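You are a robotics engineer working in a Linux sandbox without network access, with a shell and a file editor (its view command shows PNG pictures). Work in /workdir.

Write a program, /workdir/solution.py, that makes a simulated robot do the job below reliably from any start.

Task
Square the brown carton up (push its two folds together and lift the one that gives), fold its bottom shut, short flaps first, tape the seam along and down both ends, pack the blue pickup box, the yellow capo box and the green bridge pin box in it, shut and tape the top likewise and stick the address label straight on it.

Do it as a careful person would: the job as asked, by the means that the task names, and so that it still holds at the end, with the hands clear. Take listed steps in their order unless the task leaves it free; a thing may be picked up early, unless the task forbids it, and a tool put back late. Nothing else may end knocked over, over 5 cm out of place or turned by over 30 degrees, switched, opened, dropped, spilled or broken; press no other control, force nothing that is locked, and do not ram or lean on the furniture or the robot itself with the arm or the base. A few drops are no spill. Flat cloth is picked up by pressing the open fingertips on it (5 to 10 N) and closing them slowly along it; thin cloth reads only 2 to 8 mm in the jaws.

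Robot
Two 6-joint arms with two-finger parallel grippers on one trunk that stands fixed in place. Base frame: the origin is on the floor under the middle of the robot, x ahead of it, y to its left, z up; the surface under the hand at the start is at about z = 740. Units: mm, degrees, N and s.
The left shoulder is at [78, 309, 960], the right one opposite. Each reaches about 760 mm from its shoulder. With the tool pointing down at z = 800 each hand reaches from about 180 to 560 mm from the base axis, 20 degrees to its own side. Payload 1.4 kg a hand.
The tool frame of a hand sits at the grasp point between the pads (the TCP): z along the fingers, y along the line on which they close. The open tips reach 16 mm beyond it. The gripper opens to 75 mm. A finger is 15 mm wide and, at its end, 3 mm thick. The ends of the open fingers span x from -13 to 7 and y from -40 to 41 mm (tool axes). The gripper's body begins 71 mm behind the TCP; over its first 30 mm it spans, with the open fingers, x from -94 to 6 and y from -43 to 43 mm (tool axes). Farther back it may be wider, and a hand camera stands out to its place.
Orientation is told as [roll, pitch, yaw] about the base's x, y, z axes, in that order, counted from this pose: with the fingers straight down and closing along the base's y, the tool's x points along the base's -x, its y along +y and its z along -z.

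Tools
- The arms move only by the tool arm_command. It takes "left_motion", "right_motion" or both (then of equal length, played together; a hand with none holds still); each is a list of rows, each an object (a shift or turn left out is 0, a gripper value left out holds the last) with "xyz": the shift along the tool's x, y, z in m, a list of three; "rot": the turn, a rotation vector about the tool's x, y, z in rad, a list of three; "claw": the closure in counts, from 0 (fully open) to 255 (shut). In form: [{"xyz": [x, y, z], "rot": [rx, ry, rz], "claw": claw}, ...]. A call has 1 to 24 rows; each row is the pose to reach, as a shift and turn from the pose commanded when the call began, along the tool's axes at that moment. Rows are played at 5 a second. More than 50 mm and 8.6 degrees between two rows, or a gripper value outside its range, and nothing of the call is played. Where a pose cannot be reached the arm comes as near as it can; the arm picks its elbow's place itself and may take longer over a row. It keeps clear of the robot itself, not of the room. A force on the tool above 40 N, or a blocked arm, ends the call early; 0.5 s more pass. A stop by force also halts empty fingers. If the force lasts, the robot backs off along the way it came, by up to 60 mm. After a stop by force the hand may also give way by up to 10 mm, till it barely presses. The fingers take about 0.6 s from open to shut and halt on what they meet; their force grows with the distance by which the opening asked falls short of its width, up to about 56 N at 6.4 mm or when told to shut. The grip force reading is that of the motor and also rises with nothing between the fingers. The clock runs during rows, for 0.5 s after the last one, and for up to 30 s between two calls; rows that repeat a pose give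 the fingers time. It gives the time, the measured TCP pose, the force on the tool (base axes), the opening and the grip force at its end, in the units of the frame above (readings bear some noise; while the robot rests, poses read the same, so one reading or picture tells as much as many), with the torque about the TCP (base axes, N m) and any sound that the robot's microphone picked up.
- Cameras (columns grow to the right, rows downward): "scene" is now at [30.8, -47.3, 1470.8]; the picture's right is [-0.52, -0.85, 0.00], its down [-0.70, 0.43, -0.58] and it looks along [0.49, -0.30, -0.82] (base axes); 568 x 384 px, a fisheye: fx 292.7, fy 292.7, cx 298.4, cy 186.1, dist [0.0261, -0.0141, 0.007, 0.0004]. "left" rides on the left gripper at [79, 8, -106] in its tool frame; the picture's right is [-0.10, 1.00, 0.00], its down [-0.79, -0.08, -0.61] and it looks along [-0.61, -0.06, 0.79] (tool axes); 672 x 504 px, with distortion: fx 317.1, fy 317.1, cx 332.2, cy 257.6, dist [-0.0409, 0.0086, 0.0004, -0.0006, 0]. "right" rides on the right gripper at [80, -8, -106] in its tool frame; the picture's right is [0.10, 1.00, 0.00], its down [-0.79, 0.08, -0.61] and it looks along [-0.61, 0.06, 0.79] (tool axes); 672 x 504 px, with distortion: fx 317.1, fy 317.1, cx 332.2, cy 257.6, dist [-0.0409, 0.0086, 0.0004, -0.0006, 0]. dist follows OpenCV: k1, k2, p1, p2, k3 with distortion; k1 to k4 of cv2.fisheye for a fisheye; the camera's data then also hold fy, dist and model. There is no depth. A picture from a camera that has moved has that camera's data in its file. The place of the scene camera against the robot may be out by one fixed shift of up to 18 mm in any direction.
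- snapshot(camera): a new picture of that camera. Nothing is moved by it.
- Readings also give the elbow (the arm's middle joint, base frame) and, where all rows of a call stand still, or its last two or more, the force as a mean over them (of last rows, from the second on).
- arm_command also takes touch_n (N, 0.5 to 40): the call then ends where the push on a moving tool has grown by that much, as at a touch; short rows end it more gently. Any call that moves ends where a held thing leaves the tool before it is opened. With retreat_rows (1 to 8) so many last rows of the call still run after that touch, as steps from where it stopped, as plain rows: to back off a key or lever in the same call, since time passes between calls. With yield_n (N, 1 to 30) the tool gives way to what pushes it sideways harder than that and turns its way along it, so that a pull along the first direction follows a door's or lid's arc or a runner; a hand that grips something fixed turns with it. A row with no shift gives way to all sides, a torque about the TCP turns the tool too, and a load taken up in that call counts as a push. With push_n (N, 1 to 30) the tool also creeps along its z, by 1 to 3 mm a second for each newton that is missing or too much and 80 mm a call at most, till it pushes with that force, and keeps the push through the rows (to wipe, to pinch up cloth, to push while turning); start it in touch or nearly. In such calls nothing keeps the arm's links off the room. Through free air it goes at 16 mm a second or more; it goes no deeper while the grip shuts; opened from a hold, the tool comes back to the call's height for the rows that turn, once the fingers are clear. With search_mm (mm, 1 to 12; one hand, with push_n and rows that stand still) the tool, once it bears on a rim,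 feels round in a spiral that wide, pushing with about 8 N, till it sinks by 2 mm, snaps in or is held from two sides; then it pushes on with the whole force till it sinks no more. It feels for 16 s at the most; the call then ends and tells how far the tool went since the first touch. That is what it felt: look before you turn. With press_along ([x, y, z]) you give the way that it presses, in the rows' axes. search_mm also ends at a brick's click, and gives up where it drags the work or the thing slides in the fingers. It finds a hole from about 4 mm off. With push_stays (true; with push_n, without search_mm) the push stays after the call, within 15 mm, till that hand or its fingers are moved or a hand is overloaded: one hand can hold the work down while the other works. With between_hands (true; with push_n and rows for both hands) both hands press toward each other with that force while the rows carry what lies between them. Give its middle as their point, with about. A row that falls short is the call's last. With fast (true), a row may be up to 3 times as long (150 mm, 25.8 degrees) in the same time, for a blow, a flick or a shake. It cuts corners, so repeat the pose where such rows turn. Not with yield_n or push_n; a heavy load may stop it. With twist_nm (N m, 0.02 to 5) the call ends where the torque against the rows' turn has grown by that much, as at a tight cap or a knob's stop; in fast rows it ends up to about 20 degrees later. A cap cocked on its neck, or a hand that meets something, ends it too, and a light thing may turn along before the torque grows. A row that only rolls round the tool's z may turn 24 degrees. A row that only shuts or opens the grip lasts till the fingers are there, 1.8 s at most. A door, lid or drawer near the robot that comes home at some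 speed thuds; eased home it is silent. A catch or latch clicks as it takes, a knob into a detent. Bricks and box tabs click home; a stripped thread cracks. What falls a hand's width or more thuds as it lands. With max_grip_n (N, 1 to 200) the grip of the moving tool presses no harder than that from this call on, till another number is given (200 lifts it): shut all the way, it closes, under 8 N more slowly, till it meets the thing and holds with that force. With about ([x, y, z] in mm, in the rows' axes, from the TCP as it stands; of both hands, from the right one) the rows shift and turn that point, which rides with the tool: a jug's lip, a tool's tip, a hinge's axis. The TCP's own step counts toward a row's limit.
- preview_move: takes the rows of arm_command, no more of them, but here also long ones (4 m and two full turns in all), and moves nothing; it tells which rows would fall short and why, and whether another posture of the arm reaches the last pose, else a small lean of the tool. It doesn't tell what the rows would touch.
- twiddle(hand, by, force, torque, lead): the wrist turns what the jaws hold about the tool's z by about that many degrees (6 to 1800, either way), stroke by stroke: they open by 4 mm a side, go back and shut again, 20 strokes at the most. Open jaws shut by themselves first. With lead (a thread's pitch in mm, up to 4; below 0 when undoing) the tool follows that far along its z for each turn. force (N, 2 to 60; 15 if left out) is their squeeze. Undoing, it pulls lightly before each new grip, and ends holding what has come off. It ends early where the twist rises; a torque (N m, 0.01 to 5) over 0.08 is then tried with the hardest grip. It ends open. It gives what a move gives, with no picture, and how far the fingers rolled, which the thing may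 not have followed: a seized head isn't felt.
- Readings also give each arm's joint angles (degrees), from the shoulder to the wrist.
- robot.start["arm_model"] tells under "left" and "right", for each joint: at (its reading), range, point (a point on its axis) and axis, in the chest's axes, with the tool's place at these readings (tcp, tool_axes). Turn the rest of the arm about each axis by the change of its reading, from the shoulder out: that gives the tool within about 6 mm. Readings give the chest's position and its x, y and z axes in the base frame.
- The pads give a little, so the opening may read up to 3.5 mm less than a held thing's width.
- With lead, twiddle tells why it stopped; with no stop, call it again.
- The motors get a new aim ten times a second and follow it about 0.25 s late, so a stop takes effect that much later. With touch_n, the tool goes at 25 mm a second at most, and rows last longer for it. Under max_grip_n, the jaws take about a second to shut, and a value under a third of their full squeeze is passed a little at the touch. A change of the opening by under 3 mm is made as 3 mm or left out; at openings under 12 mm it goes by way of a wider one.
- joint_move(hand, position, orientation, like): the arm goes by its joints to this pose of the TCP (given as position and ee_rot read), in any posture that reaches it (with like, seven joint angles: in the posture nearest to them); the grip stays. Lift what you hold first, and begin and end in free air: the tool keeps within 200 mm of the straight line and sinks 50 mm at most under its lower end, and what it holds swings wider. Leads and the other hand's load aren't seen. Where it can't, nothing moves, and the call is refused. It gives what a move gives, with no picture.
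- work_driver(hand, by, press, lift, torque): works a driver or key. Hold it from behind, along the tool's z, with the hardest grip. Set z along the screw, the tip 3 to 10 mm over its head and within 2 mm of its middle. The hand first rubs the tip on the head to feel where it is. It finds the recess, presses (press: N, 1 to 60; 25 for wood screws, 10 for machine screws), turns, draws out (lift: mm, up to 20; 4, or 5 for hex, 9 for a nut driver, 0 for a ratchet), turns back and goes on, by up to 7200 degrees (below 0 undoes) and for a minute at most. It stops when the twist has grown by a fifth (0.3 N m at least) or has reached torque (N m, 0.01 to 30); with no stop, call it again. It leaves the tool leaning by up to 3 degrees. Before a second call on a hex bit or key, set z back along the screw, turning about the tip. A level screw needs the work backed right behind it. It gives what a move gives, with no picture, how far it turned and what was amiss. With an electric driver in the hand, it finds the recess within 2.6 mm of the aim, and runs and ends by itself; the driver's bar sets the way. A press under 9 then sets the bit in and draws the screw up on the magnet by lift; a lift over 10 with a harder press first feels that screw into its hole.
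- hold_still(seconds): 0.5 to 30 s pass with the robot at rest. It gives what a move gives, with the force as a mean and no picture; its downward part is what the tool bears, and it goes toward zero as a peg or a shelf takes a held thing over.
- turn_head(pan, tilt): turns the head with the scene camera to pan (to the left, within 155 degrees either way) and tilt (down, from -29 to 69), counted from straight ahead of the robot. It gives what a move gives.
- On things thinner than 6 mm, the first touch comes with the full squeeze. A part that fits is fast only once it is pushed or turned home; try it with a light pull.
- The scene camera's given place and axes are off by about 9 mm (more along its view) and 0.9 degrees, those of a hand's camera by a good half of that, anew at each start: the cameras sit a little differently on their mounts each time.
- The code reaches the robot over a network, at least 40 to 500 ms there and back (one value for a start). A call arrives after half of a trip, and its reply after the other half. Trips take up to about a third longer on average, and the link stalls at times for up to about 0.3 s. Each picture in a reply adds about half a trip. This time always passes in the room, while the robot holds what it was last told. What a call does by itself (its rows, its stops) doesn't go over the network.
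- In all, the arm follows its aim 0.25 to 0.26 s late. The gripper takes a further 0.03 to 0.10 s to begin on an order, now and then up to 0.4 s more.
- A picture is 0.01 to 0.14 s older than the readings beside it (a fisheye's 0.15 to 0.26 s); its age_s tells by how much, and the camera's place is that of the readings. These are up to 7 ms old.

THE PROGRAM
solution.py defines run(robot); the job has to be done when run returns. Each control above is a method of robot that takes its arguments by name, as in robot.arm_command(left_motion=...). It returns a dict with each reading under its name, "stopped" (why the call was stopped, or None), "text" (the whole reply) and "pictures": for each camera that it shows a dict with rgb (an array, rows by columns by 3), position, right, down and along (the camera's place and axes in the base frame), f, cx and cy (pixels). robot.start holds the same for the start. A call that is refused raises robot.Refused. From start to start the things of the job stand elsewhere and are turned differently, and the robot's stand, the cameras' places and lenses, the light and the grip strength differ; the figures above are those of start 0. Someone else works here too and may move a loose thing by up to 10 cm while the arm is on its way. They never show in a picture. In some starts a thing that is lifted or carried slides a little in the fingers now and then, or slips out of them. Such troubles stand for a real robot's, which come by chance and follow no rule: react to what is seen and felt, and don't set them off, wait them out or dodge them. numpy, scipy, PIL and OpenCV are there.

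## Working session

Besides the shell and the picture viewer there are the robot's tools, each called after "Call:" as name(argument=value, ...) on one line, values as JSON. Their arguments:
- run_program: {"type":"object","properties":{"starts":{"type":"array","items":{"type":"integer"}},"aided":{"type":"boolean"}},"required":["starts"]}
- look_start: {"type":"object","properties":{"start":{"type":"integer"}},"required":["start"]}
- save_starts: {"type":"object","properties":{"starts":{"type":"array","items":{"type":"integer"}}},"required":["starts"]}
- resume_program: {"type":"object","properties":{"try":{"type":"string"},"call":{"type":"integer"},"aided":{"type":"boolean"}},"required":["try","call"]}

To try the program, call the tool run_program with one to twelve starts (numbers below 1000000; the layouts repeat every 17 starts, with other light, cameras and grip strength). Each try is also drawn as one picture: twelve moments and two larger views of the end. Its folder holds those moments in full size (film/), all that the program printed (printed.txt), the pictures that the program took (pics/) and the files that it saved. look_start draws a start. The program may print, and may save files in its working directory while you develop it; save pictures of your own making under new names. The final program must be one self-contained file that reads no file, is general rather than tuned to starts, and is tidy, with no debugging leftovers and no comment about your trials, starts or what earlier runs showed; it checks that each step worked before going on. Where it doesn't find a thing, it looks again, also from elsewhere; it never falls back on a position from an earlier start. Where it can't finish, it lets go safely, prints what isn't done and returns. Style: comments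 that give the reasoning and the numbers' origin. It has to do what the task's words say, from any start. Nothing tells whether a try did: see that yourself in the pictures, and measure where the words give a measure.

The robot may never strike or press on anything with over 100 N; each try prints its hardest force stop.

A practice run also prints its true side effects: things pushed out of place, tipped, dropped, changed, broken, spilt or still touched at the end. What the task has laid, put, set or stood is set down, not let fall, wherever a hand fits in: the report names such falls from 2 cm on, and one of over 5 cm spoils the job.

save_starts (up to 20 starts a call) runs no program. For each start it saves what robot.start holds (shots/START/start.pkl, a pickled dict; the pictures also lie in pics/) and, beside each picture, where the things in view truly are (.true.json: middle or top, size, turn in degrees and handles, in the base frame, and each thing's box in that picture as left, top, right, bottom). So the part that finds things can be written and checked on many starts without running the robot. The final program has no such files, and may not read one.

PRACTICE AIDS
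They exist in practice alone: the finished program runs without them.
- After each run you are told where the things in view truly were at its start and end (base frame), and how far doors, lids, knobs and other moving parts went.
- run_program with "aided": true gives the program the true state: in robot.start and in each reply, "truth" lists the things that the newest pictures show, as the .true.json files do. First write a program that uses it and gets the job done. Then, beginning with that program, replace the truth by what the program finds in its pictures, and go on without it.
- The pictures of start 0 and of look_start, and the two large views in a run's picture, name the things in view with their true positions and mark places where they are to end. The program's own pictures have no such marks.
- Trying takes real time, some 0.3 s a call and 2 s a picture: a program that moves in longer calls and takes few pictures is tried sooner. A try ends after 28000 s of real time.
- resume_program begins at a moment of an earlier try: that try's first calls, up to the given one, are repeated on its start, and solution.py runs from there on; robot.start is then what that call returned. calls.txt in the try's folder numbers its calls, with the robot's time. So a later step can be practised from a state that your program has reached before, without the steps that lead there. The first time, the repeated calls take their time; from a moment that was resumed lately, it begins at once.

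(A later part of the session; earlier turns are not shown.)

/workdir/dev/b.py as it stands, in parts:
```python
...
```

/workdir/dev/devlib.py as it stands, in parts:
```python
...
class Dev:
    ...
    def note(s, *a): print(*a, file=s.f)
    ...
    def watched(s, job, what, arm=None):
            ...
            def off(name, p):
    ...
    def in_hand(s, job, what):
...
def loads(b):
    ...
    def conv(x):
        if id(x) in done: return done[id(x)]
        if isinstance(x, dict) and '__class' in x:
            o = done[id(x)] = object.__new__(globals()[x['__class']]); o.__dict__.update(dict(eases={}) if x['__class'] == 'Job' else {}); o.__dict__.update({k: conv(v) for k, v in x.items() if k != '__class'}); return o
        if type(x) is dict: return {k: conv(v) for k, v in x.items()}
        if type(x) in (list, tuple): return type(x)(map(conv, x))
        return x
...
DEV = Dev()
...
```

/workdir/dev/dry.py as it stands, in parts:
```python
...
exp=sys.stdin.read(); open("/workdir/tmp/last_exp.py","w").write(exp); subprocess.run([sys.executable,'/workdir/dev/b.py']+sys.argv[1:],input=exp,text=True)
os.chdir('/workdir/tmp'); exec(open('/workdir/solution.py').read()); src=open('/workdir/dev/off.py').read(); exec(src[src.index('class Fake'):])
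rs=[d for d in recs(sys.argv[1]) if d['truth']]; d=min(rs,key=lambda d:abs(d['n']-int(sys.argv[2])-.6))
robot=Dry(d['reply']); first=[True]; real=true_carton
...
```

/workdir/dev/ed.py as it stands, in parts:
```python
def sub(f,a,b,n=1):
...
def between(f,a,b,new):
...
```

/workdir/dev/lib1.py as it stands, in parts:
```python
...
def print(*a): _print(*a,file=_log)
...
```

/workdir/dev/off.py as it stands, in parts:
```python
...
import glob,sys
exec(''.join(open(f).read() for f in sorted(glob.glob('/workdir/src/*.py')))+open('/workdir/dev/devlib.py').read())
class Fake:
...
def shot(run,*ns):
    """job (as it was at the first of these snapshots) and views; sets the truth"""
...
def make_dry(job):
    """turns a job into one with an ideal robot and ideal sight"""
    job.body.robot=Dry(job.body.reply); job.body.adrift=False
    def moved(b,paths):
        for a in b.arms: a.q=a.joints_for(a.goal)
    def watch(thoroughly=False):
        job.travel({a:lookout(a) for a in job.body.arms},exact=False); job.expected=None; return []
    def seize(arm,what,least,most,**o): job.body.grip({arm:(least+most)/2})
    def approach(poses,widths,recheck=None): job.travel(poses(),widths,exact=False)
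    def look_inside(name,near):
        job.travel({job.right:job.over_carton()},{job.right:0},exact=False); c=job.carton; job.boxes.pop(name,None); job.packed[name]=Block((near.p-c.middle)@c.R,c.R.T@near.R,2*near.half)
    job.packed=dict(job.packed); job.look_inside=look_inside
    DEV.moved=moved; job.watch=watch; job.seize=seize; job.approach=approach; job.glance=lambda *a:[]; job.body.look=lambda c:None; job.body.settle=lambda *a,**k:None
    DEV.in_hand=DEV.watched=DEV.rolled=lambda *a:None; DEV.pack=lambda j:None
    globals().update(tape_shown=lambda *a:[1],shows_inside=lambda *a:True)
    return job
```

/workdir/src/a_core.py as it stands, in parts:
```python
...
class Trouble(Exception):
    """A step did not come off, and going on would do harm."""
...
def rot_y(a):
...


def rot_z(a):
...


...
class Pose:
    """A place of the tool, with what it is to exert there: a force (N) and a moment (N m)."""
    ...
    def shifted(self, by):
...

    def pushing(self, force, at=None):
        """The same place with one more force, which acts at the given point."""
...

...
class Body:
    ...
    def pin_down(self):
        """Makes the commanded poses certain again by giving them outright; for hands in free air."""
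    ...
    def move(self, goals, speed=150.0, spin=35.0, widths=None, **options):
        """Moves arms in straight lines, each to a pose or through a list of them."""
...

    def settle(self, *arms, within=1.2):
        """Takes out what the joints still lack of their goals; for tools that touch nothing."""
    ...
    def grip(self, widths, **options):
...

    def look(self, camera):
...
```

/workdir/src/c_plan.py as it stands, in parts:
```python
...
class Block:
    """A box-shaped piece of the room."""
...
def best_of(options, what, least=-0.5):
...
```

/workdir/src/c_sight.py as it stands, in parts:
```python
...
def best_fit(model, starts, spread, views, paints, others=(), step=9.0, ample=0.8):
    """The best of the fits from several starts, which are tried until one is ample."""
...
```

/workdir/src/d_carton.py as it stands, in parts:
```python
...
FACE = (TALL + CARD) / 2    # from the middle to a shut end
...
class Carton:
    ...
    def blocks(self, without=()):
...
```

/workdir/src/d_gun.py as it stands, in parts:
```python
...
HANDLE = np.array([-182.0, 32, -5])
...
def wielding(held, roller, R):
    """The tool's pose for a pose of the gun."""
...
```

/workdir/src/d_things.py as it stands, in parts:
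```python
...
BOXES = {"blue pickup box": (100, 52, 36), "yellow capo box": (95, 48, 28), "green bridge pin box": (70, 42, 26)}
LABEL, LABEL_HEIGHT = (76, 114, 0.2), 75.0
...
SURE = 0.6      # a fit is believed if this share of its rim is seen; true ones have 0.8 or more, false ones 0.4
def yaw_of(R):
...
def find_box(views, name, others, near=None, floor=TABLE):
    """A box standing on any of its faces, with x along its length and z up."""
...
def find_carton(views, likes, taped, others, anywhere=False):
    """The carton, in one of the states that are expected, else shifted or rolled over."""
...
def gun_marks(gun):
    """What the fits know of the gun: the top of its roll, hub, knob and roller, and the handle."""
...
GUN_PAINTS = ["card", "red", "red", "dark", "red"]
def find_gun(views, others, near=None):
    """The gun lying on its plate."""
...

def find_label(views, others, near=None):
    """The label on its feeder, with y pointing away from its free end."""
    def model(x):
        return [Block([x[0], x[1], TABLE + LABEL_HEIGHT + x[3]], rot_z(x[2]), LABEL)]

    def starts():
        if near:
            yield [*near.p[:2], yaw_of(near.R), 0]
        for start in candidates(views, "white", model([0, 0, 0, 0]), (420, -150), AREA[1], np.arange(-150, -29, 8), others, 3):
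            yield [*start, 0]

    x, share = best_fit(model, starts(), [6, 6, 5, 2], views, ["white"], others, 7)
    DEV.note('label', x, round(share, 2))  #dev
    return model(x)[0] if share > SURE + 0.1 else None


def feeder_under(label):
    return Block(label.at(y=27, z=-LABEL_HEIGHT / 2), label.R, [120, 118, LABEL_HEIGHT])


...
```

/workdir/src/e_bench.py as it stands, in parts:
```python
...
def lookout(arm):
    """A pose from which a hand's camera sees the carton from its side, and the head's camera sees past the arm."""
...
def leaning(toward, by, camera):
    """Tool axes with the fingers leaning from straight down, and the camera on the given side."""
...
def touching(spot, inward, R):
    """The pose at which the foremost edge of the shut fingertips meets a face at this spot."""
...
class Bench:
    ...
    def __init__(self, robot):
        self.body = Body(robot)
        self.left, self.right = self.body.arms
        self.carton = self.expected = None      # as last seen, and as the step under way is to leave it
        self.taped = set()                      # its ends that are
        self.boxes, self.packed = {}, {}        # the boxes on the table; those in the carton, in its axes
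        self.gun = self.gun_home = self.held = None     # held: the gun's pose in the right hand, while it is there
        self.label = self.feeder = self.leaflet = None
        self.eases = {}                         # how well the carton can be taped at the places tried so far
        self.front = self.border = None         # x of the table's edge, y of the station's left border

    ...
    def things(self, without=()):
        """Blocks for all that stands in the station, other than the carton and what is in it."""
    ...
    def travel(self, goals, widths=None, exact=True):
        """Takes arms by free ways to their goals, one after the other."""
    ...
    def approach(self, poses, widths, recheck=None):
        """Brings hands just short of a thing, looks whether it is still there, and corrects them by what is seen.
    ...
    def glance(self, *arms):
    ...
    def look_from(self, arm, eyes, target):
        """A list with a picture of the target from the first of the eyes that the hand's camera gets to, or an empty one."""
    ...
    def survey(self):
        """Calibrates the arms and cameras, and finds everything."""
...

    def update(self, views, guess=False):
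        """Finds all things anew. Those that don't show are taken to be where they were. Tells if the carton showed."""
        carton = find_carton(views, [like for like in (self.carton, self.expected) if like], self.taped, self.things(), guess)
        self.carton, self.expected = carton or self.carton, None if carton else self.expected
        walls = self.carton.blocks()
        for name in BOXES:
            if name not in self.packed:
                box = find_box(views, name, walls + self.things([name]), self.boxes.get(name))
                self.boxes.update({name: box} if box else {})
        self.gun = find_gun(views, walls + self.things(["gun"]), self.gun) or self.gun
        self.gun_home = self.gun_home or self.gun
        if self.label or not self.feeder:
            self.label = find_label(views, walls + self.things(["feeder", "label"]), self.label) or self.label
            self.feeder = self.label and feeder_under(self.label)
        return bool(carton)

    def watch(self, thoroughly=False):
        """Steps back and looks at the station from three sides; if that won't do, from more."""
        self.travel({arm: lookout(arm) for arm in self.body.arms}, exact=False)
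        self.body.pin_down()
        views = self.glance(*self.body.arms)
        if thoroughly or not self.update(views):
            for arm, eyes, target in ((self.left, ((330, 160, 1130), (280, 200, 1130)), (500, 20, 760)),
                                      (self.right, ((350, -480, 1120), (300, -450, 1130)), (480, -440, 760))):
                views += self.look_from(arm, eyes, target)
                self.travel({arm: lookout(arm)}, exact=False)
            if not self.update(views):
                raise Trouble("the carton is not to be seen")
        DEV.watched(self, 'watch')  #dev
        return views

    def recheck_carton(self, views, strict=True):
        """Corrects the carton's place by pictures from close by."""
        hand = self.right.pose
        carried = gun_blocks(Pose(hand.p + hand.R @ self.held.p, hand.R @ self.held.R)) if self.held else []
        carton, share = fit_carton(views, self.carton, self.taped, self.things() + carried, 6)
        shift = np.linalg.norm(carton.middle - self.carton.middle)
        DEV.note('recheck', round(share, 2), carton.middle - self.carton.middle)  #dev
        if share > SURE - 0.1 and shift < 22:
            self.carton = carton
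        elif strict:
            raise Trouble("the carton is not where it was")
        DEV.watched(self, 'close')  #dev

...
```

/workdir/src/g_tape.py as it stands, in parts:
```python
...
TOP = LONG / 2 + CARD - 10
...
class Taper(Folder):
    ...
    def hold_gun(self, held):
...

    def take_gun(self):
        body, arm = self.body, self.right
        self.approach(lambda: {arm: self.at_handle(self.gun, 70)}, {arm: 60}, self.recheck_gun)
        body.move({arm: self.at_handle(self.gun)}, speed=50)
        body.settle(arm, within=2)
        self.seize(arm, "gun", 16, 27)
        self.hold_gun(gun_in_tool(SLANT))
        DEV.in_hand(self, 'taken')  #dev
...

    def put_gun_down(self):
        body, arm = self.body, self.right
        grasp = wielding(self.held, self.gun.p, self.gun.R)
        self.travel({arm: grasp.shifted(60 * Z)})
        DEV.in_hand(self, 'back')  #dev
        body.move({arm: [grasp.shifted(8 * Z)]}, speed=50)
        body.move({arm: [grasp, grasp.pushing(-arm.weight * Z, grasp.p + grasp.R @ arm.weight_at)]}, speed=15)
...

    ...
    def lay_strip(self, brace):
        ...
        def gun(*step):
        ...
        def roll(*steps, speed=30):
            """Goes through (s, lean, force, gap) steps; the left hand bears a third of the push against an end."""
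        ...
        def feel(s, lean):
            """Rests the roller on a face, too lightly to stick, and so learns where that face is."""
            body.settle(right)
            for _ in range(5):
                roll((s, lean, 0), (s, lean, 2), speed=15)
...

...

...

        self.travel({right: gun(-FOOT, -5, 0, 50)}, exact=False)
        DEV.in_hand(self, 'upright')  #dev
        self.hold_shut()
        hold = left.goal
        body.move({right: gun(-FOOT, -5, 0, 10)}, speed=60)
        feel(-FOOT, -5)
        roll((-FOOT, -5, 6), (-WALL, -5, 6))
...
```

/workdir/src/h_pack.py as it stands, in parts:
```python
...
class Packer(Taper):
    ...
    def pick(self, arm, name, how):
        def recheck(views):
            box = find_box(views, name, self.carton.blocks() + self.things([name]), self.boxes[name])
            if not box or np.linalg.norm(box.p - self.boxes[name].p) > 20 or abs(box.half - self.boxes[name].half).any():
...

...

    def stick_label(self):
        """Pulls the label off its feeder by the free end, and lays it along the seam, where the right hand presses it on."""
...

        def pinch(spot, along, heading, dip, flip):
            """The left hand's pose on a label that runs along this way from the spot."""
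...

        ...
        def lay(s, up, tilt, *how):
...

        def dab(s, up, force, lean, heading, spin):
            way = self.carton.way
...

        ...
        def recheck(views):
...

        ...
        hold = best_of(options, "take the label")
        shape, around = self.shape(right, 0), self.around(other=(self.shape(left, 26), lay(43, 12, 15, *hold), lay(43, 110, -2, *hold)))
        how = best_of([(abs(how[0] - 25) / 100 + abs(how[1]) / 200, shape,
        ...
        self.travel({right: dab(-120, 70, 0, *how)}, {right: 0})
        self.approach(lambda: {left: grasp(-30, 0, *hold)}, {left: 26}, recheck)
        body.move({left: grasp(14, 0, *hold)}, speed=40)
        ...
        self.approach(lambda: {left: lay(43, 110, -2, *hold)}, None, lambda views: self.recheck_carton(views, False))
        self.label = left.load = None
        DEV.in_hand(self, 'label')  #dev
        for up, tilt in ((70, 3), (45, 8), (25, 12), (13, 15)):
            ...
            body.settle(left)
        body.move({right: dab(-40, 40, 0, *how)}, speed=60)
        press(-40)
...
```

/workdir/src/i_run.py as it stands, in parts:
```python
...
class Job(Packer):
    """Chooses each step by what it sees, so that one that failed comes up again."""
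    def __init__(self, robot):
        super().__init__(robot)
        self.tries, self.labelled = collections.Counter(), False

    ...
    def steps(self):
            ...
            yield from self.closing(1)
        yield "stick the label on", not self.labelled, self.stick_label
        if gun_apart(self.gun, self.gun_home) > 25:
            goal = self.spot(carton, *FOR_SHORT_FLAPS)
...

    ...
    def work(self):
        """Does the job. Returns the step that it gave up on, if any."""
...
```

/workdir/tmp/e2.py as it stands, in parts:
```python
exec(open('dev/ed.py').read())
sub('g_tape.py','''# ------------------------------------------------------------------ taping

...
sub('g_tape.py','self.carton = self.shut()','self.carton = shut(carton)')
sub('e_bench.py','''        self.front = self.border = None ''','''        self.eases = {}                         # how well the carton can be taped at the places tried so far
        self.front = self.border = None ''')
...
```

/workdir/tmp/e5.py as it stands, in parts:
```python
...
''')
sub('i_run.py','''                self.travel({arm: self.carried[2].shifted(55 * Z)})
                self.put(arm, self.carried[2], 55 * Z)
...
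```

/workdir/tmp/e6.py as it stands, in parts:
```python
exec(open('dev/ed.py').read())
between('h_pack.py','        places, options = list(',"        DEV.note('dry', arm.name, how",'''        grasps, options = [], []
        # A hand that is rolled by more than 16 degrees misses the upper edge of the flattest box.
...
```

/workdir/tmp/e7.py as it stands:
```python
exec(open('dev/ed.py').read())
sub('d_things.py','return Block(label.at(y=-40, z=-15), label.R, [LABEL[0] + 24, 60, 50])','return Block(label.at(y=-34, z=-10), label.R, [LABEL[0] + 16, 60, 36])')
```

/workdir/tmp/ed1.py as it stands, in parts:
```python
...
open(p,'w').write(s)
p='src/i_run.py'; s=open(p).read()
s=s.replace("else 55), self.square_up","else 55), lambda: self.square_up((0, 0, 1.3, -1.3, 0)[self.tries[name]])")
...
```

View /workdir/tmp/m.png

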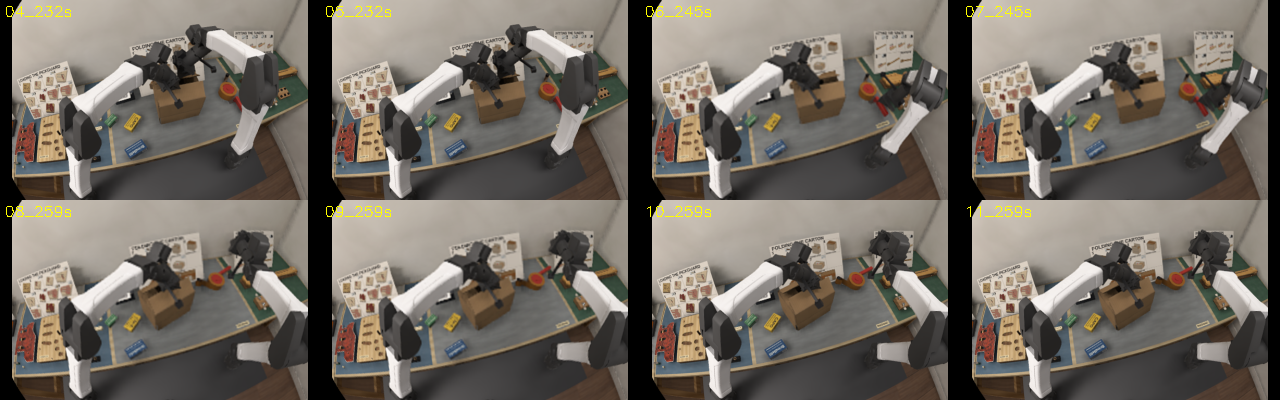

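```bash
cd /workdir; cat > tmp/e8.py <<'EOF'
exec(open('dev/ed.py').read())
sub('d_things.py','''def find_label(views''','''def find_gun_in_hand(view, hand, near):
    """The gun's pose in the frame of the hand, whose jaws leave it free to slide and to turn between them."""
    def held(x):
        R = near.R @ rot_y(x[3])
        return Pose(near.p + near.R @ (HANDLE + x[:3]) - R @ HANDLE, R)

    x, share = best_fit(lambda x: gun_marks(Pose(hand.p + hand.R @ held(x).p, hand.R @ held(x).R)),
                        ([0, 0, 0, degrees] for degrees in (0, 10, -10)), [6, 1, 4, 5], [view], GUN_PAINTS, step=4, ample=SURE)
    DEV.note('      held', x, round(share, 2))  #dev
    return held(x) if share > SURE - 0.1 else None


def find_label(views''')
sub('d_things.py','''def feeder_under(''','''def find_stuck_label(views, carton, others):
    """The label on the top of the shut carton."""
    def model(x):
        return [Block(carton.middle + [x[0], x[1], FACE + 0.5], rot_z(yaw_of(carton.R) + 90 + x[2]), LABEL)]

    x, share = best_fit(model, ([*s * carton.way[:2], 0] for s in (0, 25, -25)), [8, 8, 5], views, ["white"], others, 7)
    DEV.note('stuck label', x, round(share, 2))  #dev
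    return model(x)[0] if share > SURE else None


def feeder_under(''')
sub('g_tape.py','''    def take_gun(self):''','''    def recheck_hold(self):
        self.hold_gun(find_gun_in_hand(self.body.look("right"), self.right.pose, self.held) or self.held)

    def take_gun(self):''')
between('g_tape.py','''        grasp = wielding(self.held, self.gun.p, self.gun.R)
''','''        body.move({arm: [grasp.shifted(8 * Z)]}''','''        self.recheck_hold()
        self.travel({arm: wielding(self.held, self.gun.p + 70 * Z, self.gun.R)}, exact=False)
        self.recheck_hold()
        grasp = wielding(self.held, self.gun.p, self.gun.R)
        body.move({arm: grasp.shifted(40 * Z)}, speed=60)
        body.settle(arm, within=2)
        DEV.in_hand(self, 'back')  #dev
''')
sub('g_tape.py','''            body.settle(right)
            for _ in range(5):''','''            self.recheck_hold()
            body.settle(right)
            for _ in range(5):''')
sub('g_tape.py','''        DEV.in_hand(self, 'upright')  #dev
''','''        self.recheck_hold()
        DEV.in_hand(self, 'upright')  #dev
''')
sub('g_tape.py','''        hold = left.goal
        roll((TOP, 35, 7))''','''        hold = left.goal
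        self.recheck_hold()
        roll((TOP, 35, 7))''')

between('h_pack.py','    def stick_label(self):','''        def pinch(spot''','''    def dab(self, s, up, force, lean, heading, spin):
        """The right hand's pose with its shut fingertips on the seam."""
        way = self.carton.way
        spot = self.carton.middle + s * way + (FACE + up) * Z
        return touching(spot, -Z, leaning(rot_z(heading) @ way, lean, -way) @ rot_z(spin)).pushing(-force * Z, spot)

    def dabbing(self, places, other=None):
        shape, around = self.shape(self.right, 0), self.around(other=other)
        return best_of([(abs(how[0] - 25) / 100 + abs(how[1]) / 200, shape, [(self.dab(*place, *how), around) for place in places], how)
                        for how in itertools.product((15, 25, 35, 45), range(-90, 31, 30), range(-180, 180, 45))], "press the label on")

    def press(self, places, how):
        """Presses on the seam at each place in turn, and stays on the last; wiping would drag the carton along."""
        body, arm = self.body, self.right
        for k, s in enumerate(places):
            body.move({arm: [self.dab(s, 14, 0, *how) for s in places[max(k - 1, 0):k + 1]]}, speed=60)
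            body.move({arm: [self.dab(s, 0, force, *how) for force in (0, 6)]}, speed=20)

    def stick_label(self):
        """Pulls the label off its feeder by the free end, and lays it along the seam, where the right hand presses it on."""
        body, left, right = self.body, self.left, self.right
        if not self.label:
            raise Trouble("the label is not to be seen")

''')
between('h_pack.py','''        def dab(s, up, force''','''        def recheck(views):
            label =''','')
between('h_pack.py','''        shape, around = self.shape(right, 0), self.around(other=(self.shape(left, 26), lay(43, 12''','''        self.approach(lambda: {left: grasp(-30''','''        how = self.dabbing(((-120, 70, 0), (-40, 0, 6), (0, 0, 6)), (self.shape(left, 26), lay(43, 12, 15, *hold), lay(43, 110, -2, *hold)))
        self.travel({right: self.dab(-120, 70, 0, *how)}, {right: 0})
''')
sub('h_pack.py','        self.label = left.load = None\n','        left.load = None\n')
between('h_pack.py','''        body.move({right: dab(-40, 40, 0, *how)}, speed=60)''',None,'''        body.move({right: self.dab(-40, 40, 0, *how)}, speed=60)
        self.press((-40, -12), how)
        body.grip({left: 12})
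        body.move({left: [lay(80, 16, 15, *hold), lay(130, 60, 15, *hold)]}, speed=25)
        body.move({right: [self.dab(-12, up, 0, *how) for up in (0, 60)]}, speed=60)

    def smooth_label(self):
        """Presses the label down along all of its length."""
        middle = (self.stuck.p - self.carton.middle) @ self.carton.way
        how = self.dabbing([(middle + s, up, force) for s in (-50, 50) for up, force in ((0, 6), (50, 0))])
        self.travel({self.right: self.dab(middle - 50, 50, 0, *how)}, {self.right: 0})
        self.press(middle + np.linspace(-50, 50, 6), how)
        self.body.move({self.right: [self.dab(middle + 50, up, 0, *how) for up in (0, 50)]}, speed=60)
        self.smoothed = True
''')
sub('e_bench.py','''        self.label = self.feeder = self.leaflet = None
''','''        self.label = self.stuck = None          # the label on its feeder, and on the carton
        self.smoothed = False
        self.feeder = self.leaflet = None
''')
between('e_bench.py','''    def update(self, views''','''    def recheck_carton(''','''    def update(self, views, guess=False):
        """Finds all things anew. Those that don't show are taken to be where they were. Tells if the carton showed."""
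        carton = find_carton(views, [like for like in (self.carton, self.expected) if like], self.taped, self.things(), guess)
        self.carton, self.expected = carton or self.carton, None if carton else self.expected
        walls = self.carton.blocks()
        for name in BOXES:
            if name not in self.packed:
                box = find_box(views, name, walls + self.things([name]), self.boxes.get(name))
                self.boxes.update({name: box} if box else {})
        self.gun = find_gun(views, walls + self.things(["gun"]), self.gun) or self.gun
        self.gun_home = self.gun_home or self.gun
        if 1 in self.taped:
            self.stuck = find_stuck_label(views, self.carton, self.things()) or self.stuck
        if not self.stuck:
            self.label = find_label(views, walls + self.things(["feeder", "label"]), self.label) or self.label
            self.feeder = self.label and feeder_under(self.label)
        return bool(carton)

    def watch(self, thoroughly=False):
        """Steps back and looks at the station from three sides; if that won't do, from more."""
        self.travel({arm: lookout(arm) for arm in self.body.arms}, exact=False)
        self.body.pin_down()
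        views = self.glance(*self.body.arms)
        if thoroughly or not (self.update(views) and self.gun and self.label and len({*self.boxes, *self.packed}) == len(BOXES)):
            for arm, eyes, target in ((self.left, ((330, 160, 1130), (280, 200, 1130)), (500, 20, 760)),
                                      (self.right, ((350, -480, 1120), (300, -450, 1130)), (480, -440, 760))):
                views += self.look_from(arm, eyes, target)
                self.travel({arm: lookout(arm)}, exact=False)
            if not self.update(views):
                raise Trouble("the carton is not to be seen")
            if not self.gun:
                raise Trouble("the tape gun is not to be seen")
        DEV.watched(self, 'watch')  #dev
        return views

''')
sub('i_run.py','self.tries, self.labelled = collections.Counter(), False','self.tries = collections.Counter()')
sub('i_run.py','''        yield "stick the label on", not self.labelled, self.stick_label
''','''        yield "stick the label on", not self.stuck, self.stick_label
        yield "smooth the label", not self.smoothed, self.smooth_label
''')
s=open('src/i_run.py').read()
s+='''
    def undone(self):
        return [stage for stage, done in (("square the carton up, fold its bottom shut and tape it", -1 in self.taped),
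                                          *(("pack the " + name, name in self.packed) for name in BOXES),
                                          ("shut and tape the top", 1 in self.taped), ("stick the label on", self.smoothed)) if not done]


def run(robot):
    job = Job(robot)
    try:
        job.survey()
        failed = job.work()
    except (Trouble, robot.Refused) as trouble:
        failed = f"look the station over ({trouble})"
    if failed:
        print(f"The robot could not {failed}. Not done: {'; '.join(job.undone() or [failed])}.")
    else:
        print("The carton is packed, taped and labelled.")
'''
open('src/i_run.py','w').write(s)
EOF
python3 tmp/e8.py; python3 - <<'EOF'
s=open('/workdir/dev/off.py').read()
s=s.replace("job.expected=None; return []","job.expected=None; job.stuck=job.stuck or (job.tries['stick the label on'] and Block(job.carton.middle+FACE*Z,np.eye(3),LABEL)); return []")
s=s.replace("job.packed=dict(job.packed);","job.recheck_hold=lambda:None; job.packed=dict(job.packed);")
open('/workdir/dev/off.py','w').write(s)
s=open('/workdir/dev/devlib.py').read()
s=s.replace("dict(eases={})","dict(eases={}, stuck=None, smoothed=False)")
open('/workdir/dev/devlib.py','w').write(s)
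EOF
cat > tmp/sl.py <<'EOF'
from off import *
for run,ns in (('095_start12',(879,880,881)),('095_start0',(987,988,989)),('095_start3',(1157,1158,1159)),('095_start8',(888,889,890))):
    job,views=shot(run,*ns); print(run,find_stuck_label(views,job.carton,job.things()) is not None)
EOF
export OMP_NUM_THREADS=1 OPENBLAS_NUM_THREADS=1; dev/py tmp/sl.py; (dev/py tmp/dry.py 0 9 & dev/py tmp/dry.py 8 1; wait); tail -5 tmp/dry0.txt
```

```text
stuck label [-2.  -6.2 -1. ] 0.98
095_start12 True
stuck label [ 1.4  0.2 -0.8] 0.98
095_start0 True
stuck label [-0.2  3.8 -0.5] 0.98
095_start3 True
0 None 34 3882
8 None 42 3987
1 None 37 3884
9 None 71 3957
== put the gun back #1 (34 s) [417 -224 793] y-59 r90 sq89 
choose drag the gun 1.0 [-200, -25] 
route right 0.0 12 [13 13] 
route right 0.0 11 [13 13] 
END None 3882Traceback (most recent call last):
  File "/workdir/tmp/sl.py", line 3, in <module>
    job,views=shot(run,*ns); print(run,find_stuck_label(views,job.carton,job.things()) is not None)
              ~~~~^^^^^^^^^
  File "/workdir/dev/off.py", line 17, in shot
    d=pickle.load(open(glob.glob(f'/workdir/runs/{run}/q{n:04d}.pkl')[0],'rb')); st=loads(d['state']); job=job or st['job']; DEV.gauge=st['gauge']; DEV.seen=st['seen']; DEV.n=n
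                       ~~~~~~~~~~~~~~~~~~~~~~~~~~~~~~~~~~~~~~~~~~~~~~^^^
IndexError: list index out of range
```

```bash
cd /workdir; cp -r src bak/src_099; python3 dev/b.py < /dev/null
```

```text
(no output)
```

Call:
run_program(starts=[18,19,21,22,23,24,25,26,27,30,31,32], aided=true)

```text
start 18: the program ran to its end; ended at 1710 s after 999 calls; force stops 0; side effects: none; picture: runs/099_start18/film.png
truly, at the start (base frame, mm): blue pickup box middle [223.0, 50.0, 758.0], turned -92.0 degrees; brown carton inside top [325.0, -210.0, 818.0], turned -93.0 degrees; yellow capo box middle [308.0, 50.0, 754.0], turned -89.0 degrees; green bridge pin box middle [411.0, 80.0, 753.0], turned -6.0 degrees; address label middle [528.0, 50.0, 815.0], turned -90.0 degrees; new potentiometer middle [313.0, 367.0, 758.0], turned -90.0 degrees; chrome dome knob middle [260.0, 360.0, 749.0], turned -90.0 degrees; knurled brass nut middle [206.0, 350.0, 756.0], turned -90.0 degrees; bare single coil middle [372.0, 345.0, 749.0], turned -90.0 degrees; new potentiometer middle [313.0, 299.0, 758.0], turned -90.0 degrees; chrome dome knob middle [260.0, 300.0, 749.0], turned -90.0 degrees; knurled brass nut middle [206.0, 300.0, 756.0], turned -90.0 degrees; nut rail middle [206.0, 300.0, 747.0], turned -90.0 degrees; bare single coil middle [430.0, 345.0, 749.0], turned -90.0 degrees; chrome dome knob middle [260.0, 240.0, 749.0], turned -90.0 degrees; knurled brass nut middle [206.0, 250.0, 756.0], turned -90.0 degrees
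truly, at the end (base frame, mm): brown carton middle [481.0, -184.0, 792.0], turned -59.0 degrees; address label middle [414.0, -228.0, 845.0], turned -151.0 degrees; brown carton back top flap middle [386.0, -249.0, 843.0], turned to 90.0 degrees (shut 90.0, open 0.0); brown carton back wall middle [353.0, -268.0, 792.0], turned to 92.6 degrees (shut 90.0, open 0.0); brown carton right top flap middle [454.0, -290.0, 839.0], turned to 89.8 degrees (shut 90.0, open 0.0); brown carton left top flap middle [381.0, -162.0, 837.0], turned to 92.9 degrees (shut 90.0, open 0.0); brown carton front top flap middle [449.0, -204.0, 843.0], turned to 90.1 degrees (shut 90.0, open 0.0); brown carton right wall middle [474.0, -322.0, 792.0], turned to 87.4 degrees (shut 90.0, open 0.0); new potentiometer middle [313.0, 231.0, 758.0], turned -90.0 degrees; chrome dome knob middle [260.0, 240.0, 749.0], turned -90.0 degrees; brown carton left wall middle [360.0, -130.0, 792.0], turned to 87.4 degrees (shut 90.0, open 0.0); knurled brass nut middle [206.0, 250.0, 756.0], turned -90.0 degrees; cream coil cover middle [372.0, 230.0, 749.0], turned -90.0 degrees; chrome dome knob middle [260.0, 300.0, 749.0], turned -90.0 degrees; knurled brass nut middle [206.0, 300.0, 756.0], turned -90.0 degrees; new potentiometer middle [313.0, 299.0, 758.0], turned -90.0 degrees
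truly, parts that move: brown carton back bottom flap turns from 90 (shut) to 0 (open) degrees: 0 at the start, -13.5 to 90.3 on the way, 90 at the end; brown carton left bottom flap turns from 90 (shut) to 0 (open) degrees: 0 at the start, 0 to 165.2 on the way, 89.7 at the end; brown carton left wall turns from 90 (shut) to 0 (open) degrees: 2 at the start, 2 to 135 on the way, 87.4 at the end; brown carton left top flap turns from 90 (shut) to 0 (open) degrees: 0 at the start, 0 to 166.2 on the way, 92.9 at the end; brown carton front bottom flap turns from 90 (shut) to 0 (open) degrees: 0 at the start, -2.8 to 90.3 on the way, 89.9 at the end; brown carton front top flap turns from 90 (shut) to 0 (open) degrees: 0 at the start, -3.8 to 90.3 on the way, 90.1 at the end; brown carton back wall turns from 90 (shut) to 0 (open) degrees: 178 at the start, 45 to 178 on the way, 92.6 at the end; brown carton back top flap turns from 90 (shut) to 0 (open) degrees: 0 at the start, -0.3 to 90.4 on the way, 90 at the end
stopped in row 7 (right hand): the held thing left the tool; the commanded pose is now the measured one; letting go and looking again
no way to drag the gun; letting go and looking again
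no way to drag the gun; letting go and looking again
no way to drag the gun; letting go and looking again
no way to drag the gun; letting go and looking again
no way to drag the gun; letting go and looking again
END put the gun back

start 19: the program did not end by itself; ended at 80 s after 42 calls; force stops 0; side effects: none; picture: runs/099_start19/film.png
truly, at the start (base frame, mm): brown carton middle [414.0, -90.0, 742.0], turned -88.0 degrees; blue pickup box middle [367.0, 196.0, 758.0], turned -94.0 degrees; brown carton inside top [370.0, -91.0, 818.0], turned -88.0 degrees; yellow capo box middle [480.0, 97.0, 754.0], turned -87.0 degrees; green bridge pin box middle [575.0, 79.0, 753.0], turned -49.0 degrees; address label middle [700.0, 174.0, 815.0], turned -105.0 degrees; knurled brass nut middle [356.0, 350.0, 756.0], turned -90.0 degrees; chrome dome knob middle [410.0, 340.0, 749.0], turned -90.0 degrees; brown carton front bottom flap middle [325.0, -92.0, 742.0], turned to 0.0 degrees (shut 90.0, open 0.0); brown carton left bottom flap middle [328.0, -57.0, 748.0], turned to 0.0 degrees (shut 90.0, open 0.0); new potentiometer middle [463.0, 331.0, 758.0], turned -90.0 degrees; brown carton back bottom flap middle [329.0, -242.0, 751.0], turned to 0.0 degrees (shut 90.0, open 0.0); knurled brass nut middle [356.0, 400.0, 756.0], turned -90.0 degrees; brown carton left wall middle [413.0, -54.0, 748.0], turned to 2.0 degrees (shut 90.0, open 0.0); nut rail middle [356.0, 400.0, 747.0], turned -90.0 degrees; brown carton back wall middle [418.0, -239.0, 751.0], turned to 178.0 degrees (shut 90.0, open 0.0)
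truly, at the end (base frame, mm): blue pickup box middle [367.0, 196.0, 758.0], turned -94.0 degrees; brown carton inside top [370.0, -91.0, 818.0], turned -88.0 degrees; yellow capo box middle [480.0, 97.0, 754.0], turned -87.0 degrees; green bridge pin box middle [575.0, 79.0, 753.0], turned -49.0 degrees; address label middle [700.0, 174.0, 815.0], turned -105.0 degrees; bass side tuner middle [382.0, -650.0, 766.0], turned -90.0 degrees; bass side tuner middle [382.0, -705.0, 766.0], turned -90.0 degrees; nut rail middle [356.0, 400.0, 747.0], turned -90.0 degrees; bass side tuner middle [382.0, -760.0, 766.0], turned -90.0 degrees; chrome dome knob middle [410.0, 460.0, 749.0], turned -90.0 degrees; tuner block middle [418.0, -707.0, 756.0], turned -90.0 degrees; treble side tuner middle [455.0, -650.0, 766.0], turned -90.0 degrees; treble side tuner middle [455.0, -705.0, 766.0], turned -90.0 degrees; chrome dome knob middle [410.0, 400.0, 749.0], turned -90.0 degrees; treble side tuner middle [455.0, -760.0, 766.0], turned -90.0 degrees; new potentiometer middle [463.0, 467.0, 758.0], turned -90.0 degrees
truly, parts that move: brown carton front bottom flap turns from 90 (shut) to 0 (open) degrees: 0 at the start, 0 to 0 on the way, 0 at the end; brown carton left bottom flap turns from 90 (shut) to 0 (open) degrees: 0 at the start, 0 to 0 on the way, 0 at the end; brown carton back bottom flap turns from 90 (shut) to 0 (open) degrees: 0 at the start, 0 to 0 on the way, 0 at the end; brown carton left wall turns from 90 (shut) to 0 (open) degrees: 2 at the start, 2 to 2 on the way, 2 at the end; brown carton back wall turns from 90 (shut) to 0 (open) degrees: 178 at the start, 178 to 178 on the way, 178 at the end; brown carton left top flap turns from 90 (shut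) to 0 (open) degrees: 0 at the start, 0 to 0 on the way, 0 at the end; brown carton front top flap turns from 90 (shut) to 0 (open) degrees: 0 at the start, 0 to 0 on the way, 0 at the end; brown carton back top flap turns from 90 (shut) to 0 (open) degrees: 0 at the start, 0 to 0 on the way, 0 at the end

start 21: the program did not end by itself; ended at 82 s after 42 calls; force stops 0; side effects: none; picture: runs/099_start21/film.png
truly, at the start (base frame, mm): brown carton middle [376.0, -22.0, 742.0], turned -88.0 degrees; blue pickup box middle [379.0, 268.0, 758.0], turned -40.0 degrees; brown carton inside top [332.0, -23.0, 818.0], turned -88.0 degrees; yellow capo box middle [353.0, 152.0, 754.0], turned -171.0 degrees; green bridge pin box middle [542.0, 133.0, 753.0], turned -126.0 degrees; address label middle [647.0, 232.0, 815.0], turned -104.0 degrees; brown carton back bottom flap middle [292.0, -174.0, 751.0], turned to 0.0 degrees (shut 90.0, open 0.0); brown carton front bottom flap middle [288.0, -25.0, 742.0], turned to 0.0 degrees (shut 90.0, open 0.0); brown carton back wall middle [381.0, -172.0, 751.0], turned to 178.0 degrees (shut 90.0, open 0.0); brown carton left bottom flap middle [291.0, 11.0, 748.0], turned to 0.0 degrees (shut 90.0, open 0.0); brown carton left wall middle [375.0, 13.0, 748.0], turned to 2.0 degrees (shut 90.0, open 0.0); brown carton back top flap middle [469.0, -169.0, 751.0], turned to 0.0 degrees (shut 90.0, open 0.0); brown carton front top flap middle [465.0, -20.0, 742.0], turned to 0.0 degrees (shut 90.0, open 0.0); brown carton left top flap middle [460.0, 15.0, 748.0], turned to 0.0 degrees (shut 90.0, open 0.0); knurled brass nut middle [306.0, 400.0, 756.0], turned -90.0 degrees; chrome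 dome knob middle [360.0, 390.0, 749.0], turned -90.0 degrees
truly, at the end (base frame, mm): blue pickup box middle [379.0, 268.0, 758.0], turned -40.0 degrees; brown carton inside top [332.0, -23.0, 818.0], turned -88.0 degrees; yellow capo box middle [353.0, 152.0, 754.0], turned -171.0 degrees; green bridge pin box middle [542.0, 133.0, 753.0], turned -126.0 degrees; address label middle [647.0, 232.0, 815.0], turned -104.0 degrees; nut rail middle [306.0, 450.0, 747.0], turned -90.0 degrees; bass side tuner middle [331.0, -600.0, 766.0], turned -90.0 degrees; bass side tuner middle [331.0, -655.0, 766.0], turned -90.0 degrees; chrome dome knob middle [360.0, 510.0, 749.0], turned -90.0 degrees; chrome dome knob middle [360.0, 450.0, 749.0], turned -90.0 degrees; bass side tuner middle [331.0, -710.0, 766.0], turned -90.0 degrees; tuner block middle [368.0, -657.0, 756.0], turned -90.0 degrees; chrome dome knob middle [360.0, 390.0, 749.0], turned -90.0 degrees; treble side tuner middle [405.0, -600.0, 766.0], turned -90.0 degrees; new potentiometer middle [413.0, 517.0, 758.0], turned -90.0 degrees; treble side tuner middle [405.0, -655.0, 766.0], turned -90.0 degrees
truly, parts that move: brown carton back bottom flap turns from 90 (shut) to 0 (open) degrees: 0 at the start, 0 to 0 on the way, 0 at the end; brown carton front bottom flap turns from 90 (shut) to 0 (open) degrees: 0 at the start, 0 to 0 on the way, 0 at the end; brown carton back wall turns from 90 (shut) to 0 (open) degrees: 178 at the start, 178 to 178 on the way, 178 at the end; brown carton left bottom flap turns from 90 (shut) to 0 (open) degrees: 0 at the start, 0 to 0 on the way, 0 at the end; brown carton left wall turns from 90 (shut) to 0 (open) degrees: 2 at the start, 2 to 2 on the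 way, 2 at the end; brown carton back top flap turns from 90 (shut) to 0 (open) degrees: 0 at the start, 0 to 0 on the way, 0 at the end; brown carton front top flap turns from 90 (shut) to 0 (open) degrees: 0 at the start, 0 to 0 on the way, 0 at the end; brown carton left top flap turns from 90 (shut) to 0 (open) degrees: 0 at the start, 0 to 0 on the way, 0 at the end

start 22: the program ran to its end; ended at 1639 s after 957 calls; force stops 0; side effects: none; picture: runs/099_start22/film.png
truly, at the start (base frame, mm): brown carton middle [351.0, -13.0, 742.0], turned -79.0 degrees; blue pickup box middle [277.0, 197.0, 758.0], turned -77.0 degrees; brown carton inside top [307.0, -22.0, 818.0], turned -79.0 degrees; yellow capo box middle [381.0, 208.0, 754.0], turned -127.0 degrees; green bridge pin box middle [529.0, 238.0, 753.0], turned 121.0 degrees; address label middle [626.0, 159.0, 815.0], turned -79.0 degrees; brown carton front bottom flap middle [264.0, -30.0, 742.0], turned to 0.0 degrees (shut 90.0, open 0.0); brown carton left bottom flap middle [261.0, 5.0, 748.0], turned to 0.0 degrees (shut 90.0, open 0.0); brown carton left wall middle [345.0, 21.0, 748.0], turned to 2.0 degrees (shut 90.0, open 0.0); brown carton back bottom flap middle [292.0, -177.0, 751.0], turned to 0.0 degrees (shut 90.0, open 0.0); brown carton back wall middle [379.0, -161.0, 751.0], turned to 178.0 degrees (shut 90.0, open 0.0); brown carton left top flap middle [428.0, 37.0, 748.0], turned to 0.0 degrees (shut 90.0, open 0.0); brown carton front top flap middle [438.0, 3.0, 742.0], turned to 0.0 degrees (shut 90.0, open 0.0); brown carton back top flap middle [466.0, -144.0, 751.0], turned to 0.0 degrees (shut 90.0, open 0.0); knurled brass nut middle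 [256.0, 350.0, 756.0], turned -90.0 degrees; chrome dome knob middle [310.0, 340.0, 749.0], turned -90.0 degrees
truly, at the end (base frame, mm): brown carton middle [501.0, -168.0, 792.0], turned -57.0 degrees; address label middle [436.0, -211.0, 845.0], turned -148.0 degrees; brown carton back top flap middle [408.0, -237.0, 843.0], turned to 90.0 degrees (shut 90.0, open 0.0); brown carton back wall middle [376.0, -258.0, 792.0], turned to 92.6 degrees (shut 90.0, open 0.0); brown carton right top flap middle [478.0, -276.0, 839.0], turned to 89.9 degrees (shut 90.0, open 0.0); brown carton left top flap middle [400.0, -150.0, 838.0], turned to 91.5 degrees (shut 90.0, open 0.0); brown carton front top flap middle [469.0, -189.0, 843.0], turned to 90.2 degrees (shut 90.0, open 0.0); brown carton right wall middle [500.0, -307.0, 792.0], turned to 87.4 degrees (shut 90.0, open 0.0); brown carton back bottom flap middle [408.0, -237.0, 742.0], turned to 90.0 degrees (shut 90.0, open 0.0); brown carton left wall middle [378.0, -119.0, 792.0], turned to 87.4 degrees (shut 90.0, open 0.0); red tape gun middle [490.0, -488.0, 769.0], turned -1.0 degrees; chrome dome knob middle [310.0, 340.0, 749.0], turned -90.0 degrees; knurled brass nut middle [256.0, 350.0, 756.0], turned -90.0 degrees; new potentiometer middle [363.0, 331.0, 758.0], turned -90.0 degrees; bass side tuner middle [281.0, -650.0, 766.0], turned -90.0 degrees; treble side tuner middle [355.0, -650.0, 766.0], turned -90.0 degrees
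truly, parts that move: brown carton front bottom flap turns from 90 (shut) to 0 (open) degrees: 0 at the start, -2.7 to 90.3 on the way, 89.9 at the end; brown carton left bottom flap turns from 90 (shut) to 0 (open) degrees: 0 at the start, 0 to 164.4 on the way, 89.7 at the end; brown carton left wall turns from 90 (shut) to 0 (open) degrees: 2 at the start, 2 to 135 on the way, 87.4 at the end; brown carton back bottom flap turns from 90 (shut) to 0 (open) degrees: 0 at the start, -14.9 to 90.3 on the way, 90 at the end; brown carton back wall turns from 90 (shut) to 0 (open) degrees: 178 at the start, 45 to 178 on the way, 92.6 at the end; brown carton left top flap turns from 90 (shut) to 0 (open) degrees: 0 at the start, 0 to 166.6 on the way, 91.5 at the end; brown carton front top flap turns from 90 (shut) to 0 (open) degrees: 0 at the start, -3 to 90.3 on the way, 90.2 at the end; brown carton back top flap turns from 90 (shut) to 0 (open) degrees: 0 at the start, -2.9 to 90.3 on the way, 90 at the end
END None

start 23: the program ran to its end; ended at 708 s after 392 calls; force stops 0; side effects: none; picture: runs/099_start23/film.png
truly, at the start (base frame, mm): brown carton middle [501.0, -103.0, 742.0], turned -91.0 degrees; blue pickup box middle [381.0, 182.0, 758.0], turned 156.0 degrees; brown carton inside top [457.0, -102.0, 818.0], turned -91.0 degrees; yellow capo box middle [551.0, 184.0, 754.0], turned -86.0 degrees; green bridge pin box middle [416.0, 75.0, 753.0], turned -168.0 degrees; address label middle [628.0, 100.0, 815.0], turned -90.0 degrees; knurled brass nut middle [306.0, 400.0, 756.0], turned -90.0 degrees; chrome dome knob middle [360.0, 410.0, 749.0], turned -90.0 degrees; new potentiometer middle [413.0, 417.0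, 758.0], turned -90.0 degrees; knurled brass nut middle [306.0, 350.0, 756.0], turned -90.0 degrees; brown carton front bottom flap middle [412.0, -101.0, 742.0], turned to 0.0 degrees (shut 90.0, open 0.0); brown carton left bottom flap middle [417.0, -66.0, 748.0], turned to 0.0 degrees (shut 90.0, open 0.0); chrome dome knob middle [360.0, 350.0, 749.0], turned -90.0 degrees; nut rail middle [306.0, 350.0, 747.0], turned -90.0 degrees; new potentiometer middle [413.0, 349.0, 758.0], turned -90.0 degrees; bare single coil middle [472.0, 395.0, 749.0], turned -90.0 degrees
truly, at the end (base frame, mm): brown carton middle [358.0, -259.0, 866.0], turned -60.0 degrees; blue pickup box middle [381.0, 182.0, 758.0], turned 156.0 degrees; yellow capo box middle [551.0, 184.0, 754.0], turned -86.0 degrees; green bridge pin box middle [416.0, 75.0, 753.0], turned -168.0 degrees; address label middle [628.0, 100.0, 815.0], turned -90.0 degrees; brown carton front bottom flap middle [381.0, -246.0, 945.0], turned to 43.1 degrees (shut 90.0, open 0.0); brown carton right bottom flap middle [465.0, -286.0, 914.0], turned to 89.0 degrees (shut 90.0, open 0.0); brown carton left bottom flap middle [388.0, -160.0, 913.0], turned to 89.9 degrees (shut 90.0, open 0.0); brown carton back bottom flap middle [472.0, -200.0, 945.0], turned to 42.4 degrees (shut 90.0, open 0.0); brown carton right wall middle [483.0, -319.0, 866.0], turned to 87.4 degrees (shut 90.0, open 0.0); brown carton front top flap middle [359.0, -259.0, 778.0], turned to 1.4 degrees (shut 90.0, open 0.0); brown carton left wall middle [370.0, -126.0, 866.0], turned to 87.4 degrees (shut 90.0, open 0.0); brown carton back wall middle [494.0, -187.0, 866.0], turned to 92.6 degrees (shut 90.0, open 0.0); brown carton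 left top flap middle [370.0, -126.0, 782.0], turned to -0.0 degrees (shut 90.0, open 0.0); knurled brass nut middle [306.0, 300.0, 756.0], turned -90.0 degrees; chrome dome knob middle [360.0, 290.0, 749.0], turned -90.0 degrees
truly, parts that move: brown carton front bottom flap turns from 90 (shut) to 0 (open) degrees: 0 at the start, -2.6 to 83.4 on the way, 43.1 at the end; brown carton left bottom flap turns from 90 (shut) to 0 (open) degrees: 0 at the start, 0 to 164.2 on the way, 89.9 at the end; brown carton left wall turns from 90 (shut) to 0 (open) degrees: 2 at the start, 2 to 135 on the way, 87.4 at the end; brown carton back bottom flap turns from 90 (shut) to 0 (open) degrees: 0 at the start, -14.1 to 82.6 on the way, 42.4 at the end; brown carton left top flap turns from 90 (shut) to 0 (open) degrees: 0 at the start, 0 to 0 on the way, -0 at the end; brown carton front top flap turns from 90 (shut) to 0 (open) degrees: 0 at the start, -4.1 to 5 on the way, 1.4 at the end; brown carton back wall turns from 90 (shut) to 0 (open) degrees: 178 at the start, 45 to 178 on the way, 92.6 at the end; brown carton right bottom flap turns from 90 (shut) to 0 (open) degrees: -0 at the start, -0 to 165.7 on the way, 89 at the end
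the carton is not where it was; letting go and looking again
stopped in row 24 (right hand): the held thing left the tool; the commanded pose is now the measured one; letting go and looking again
no way to drag the gun; letting go and looking again
no way to drag the gun; letting go and looking again
no free way for the right arm; letting go and looking again
no free way for the right arm; letting go and looking again
no free way for the right arm; letting go and looking again
END tape the bottom

start 24: the program ran to its end; ended at 1035 s after 580 calls; force stops 1, the hardest at 40 N; side effects: none; picture: runs/099_start24/film.png
truly, at the start (base frame, mm): blue pickup box middle [392.0, 131.0, 758.0], turned -91.0 degrees; brown carton inside top [488.0, -175.0, 818.0], turned -90.0 degrees; yellow capo box middle [533.0, 129.0, 754.0], turned 176.0 degrees; green bridge pin box middle [631.0, 43.0, 753.0], turned 80.0 degrees; address label middle [728.0, 50.0, 815.0], turned -90.0 degrees; brown carton front bottom flap middle [444.0, -175.0, 742.0], turned to 0.0 degrees (shut 90.0, open 0.0); brown carton left bottom flap middle [448.0, -140.0, 748.0], turned to 0.0 degrees (shut 90.0, open 0.0); knurled brass nut middle [406.0, 350.0, 756.0], turned -90.0 degrees; brown carton back bottom flap middle [444.0, -325.0, 751.0], turned to 0.0 degrees (shut 90.0, open 0.0); chrome dome knob middle [460.0, 360.0, 749.0], turned -90.0 degrees; knurled brass nut middle [406.0, 300.0, 756.0], turned -90.0 degrees; nut rail middle [406.0, 300.0, 747.0], turned -90.0 degrees; new potentiometer middle [513.0, 367.0, 758.0], turned -90.0 degrees; brown carton left wall middle [533.0, -140.0, 748.0], turned to 2.0 degrees (shut 90.0, open 0.0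); chrome dome knob middle [460.0, 300.0, 749.0], turned -90.0 degrees; brown carton back wall middle [533.0, -325.0, 751.0], turned to 178.0 degrees (shut 90.0, open 0.0)
truly, at the end (base frame, mm): brown carton middle [439.0, -237.0, 866.0], turned -48.0 degrees; blue pickup box middle [392.0, 131.0, 758.0], turned -91.0 degrees; brown carton inside top [497.0, -187.0, 911.0], turned -48.0 degrees; yellow capo box middle [533.0, 129.0, 754.0], turned 176.0 degrees; green bridge pin box middle [631.0, 43.0, 753.0], turned 80.0 degrees; address label middle [728.0, 50.0, 815.0], turned -90.0 degrees; brown carton front bottom flap middle [468.0, -212.0, 917.0], turned to 90.2 degrees (shut 90.0, open 0.0); brown carton left bottom flap middle [449.0, -135.0, 913.0], turned to 89.9 degrees (shut 90.0, open 0.0); brown carton right bottom flap middle [549.0, -243.0, 913.0], turned to 89.9 degrees (shut 90.0, open 0.0); brown carton front top flap middle [440.0, -237.0, 778.0], turned to 1.2 degrees (shut 90.0, open 0.0); brown carton back bottom flap middle [530.0, -166.0, 917.0], turned to 90.2 degrees (shut 90.0, open 0.0); brown carton left wall middle [425.0, -105.0, 866.0], turned to 87.4 degrees (shut 90.0, open 0.0); brown carton right wall middle [573.0, -273.0, 866.0], turned to 87.4 degrees (shut 90.0, open 0.0); knurled brass nut middle [406.0, 250.0, 756.0], turned -90.0 degrees; knurled brass nut middle [406.0, 300.0, 756.0], turned -90.0 degrees; chrome dome knob middle [460.0, 240.0, 749.0], turned -90.0 degrees
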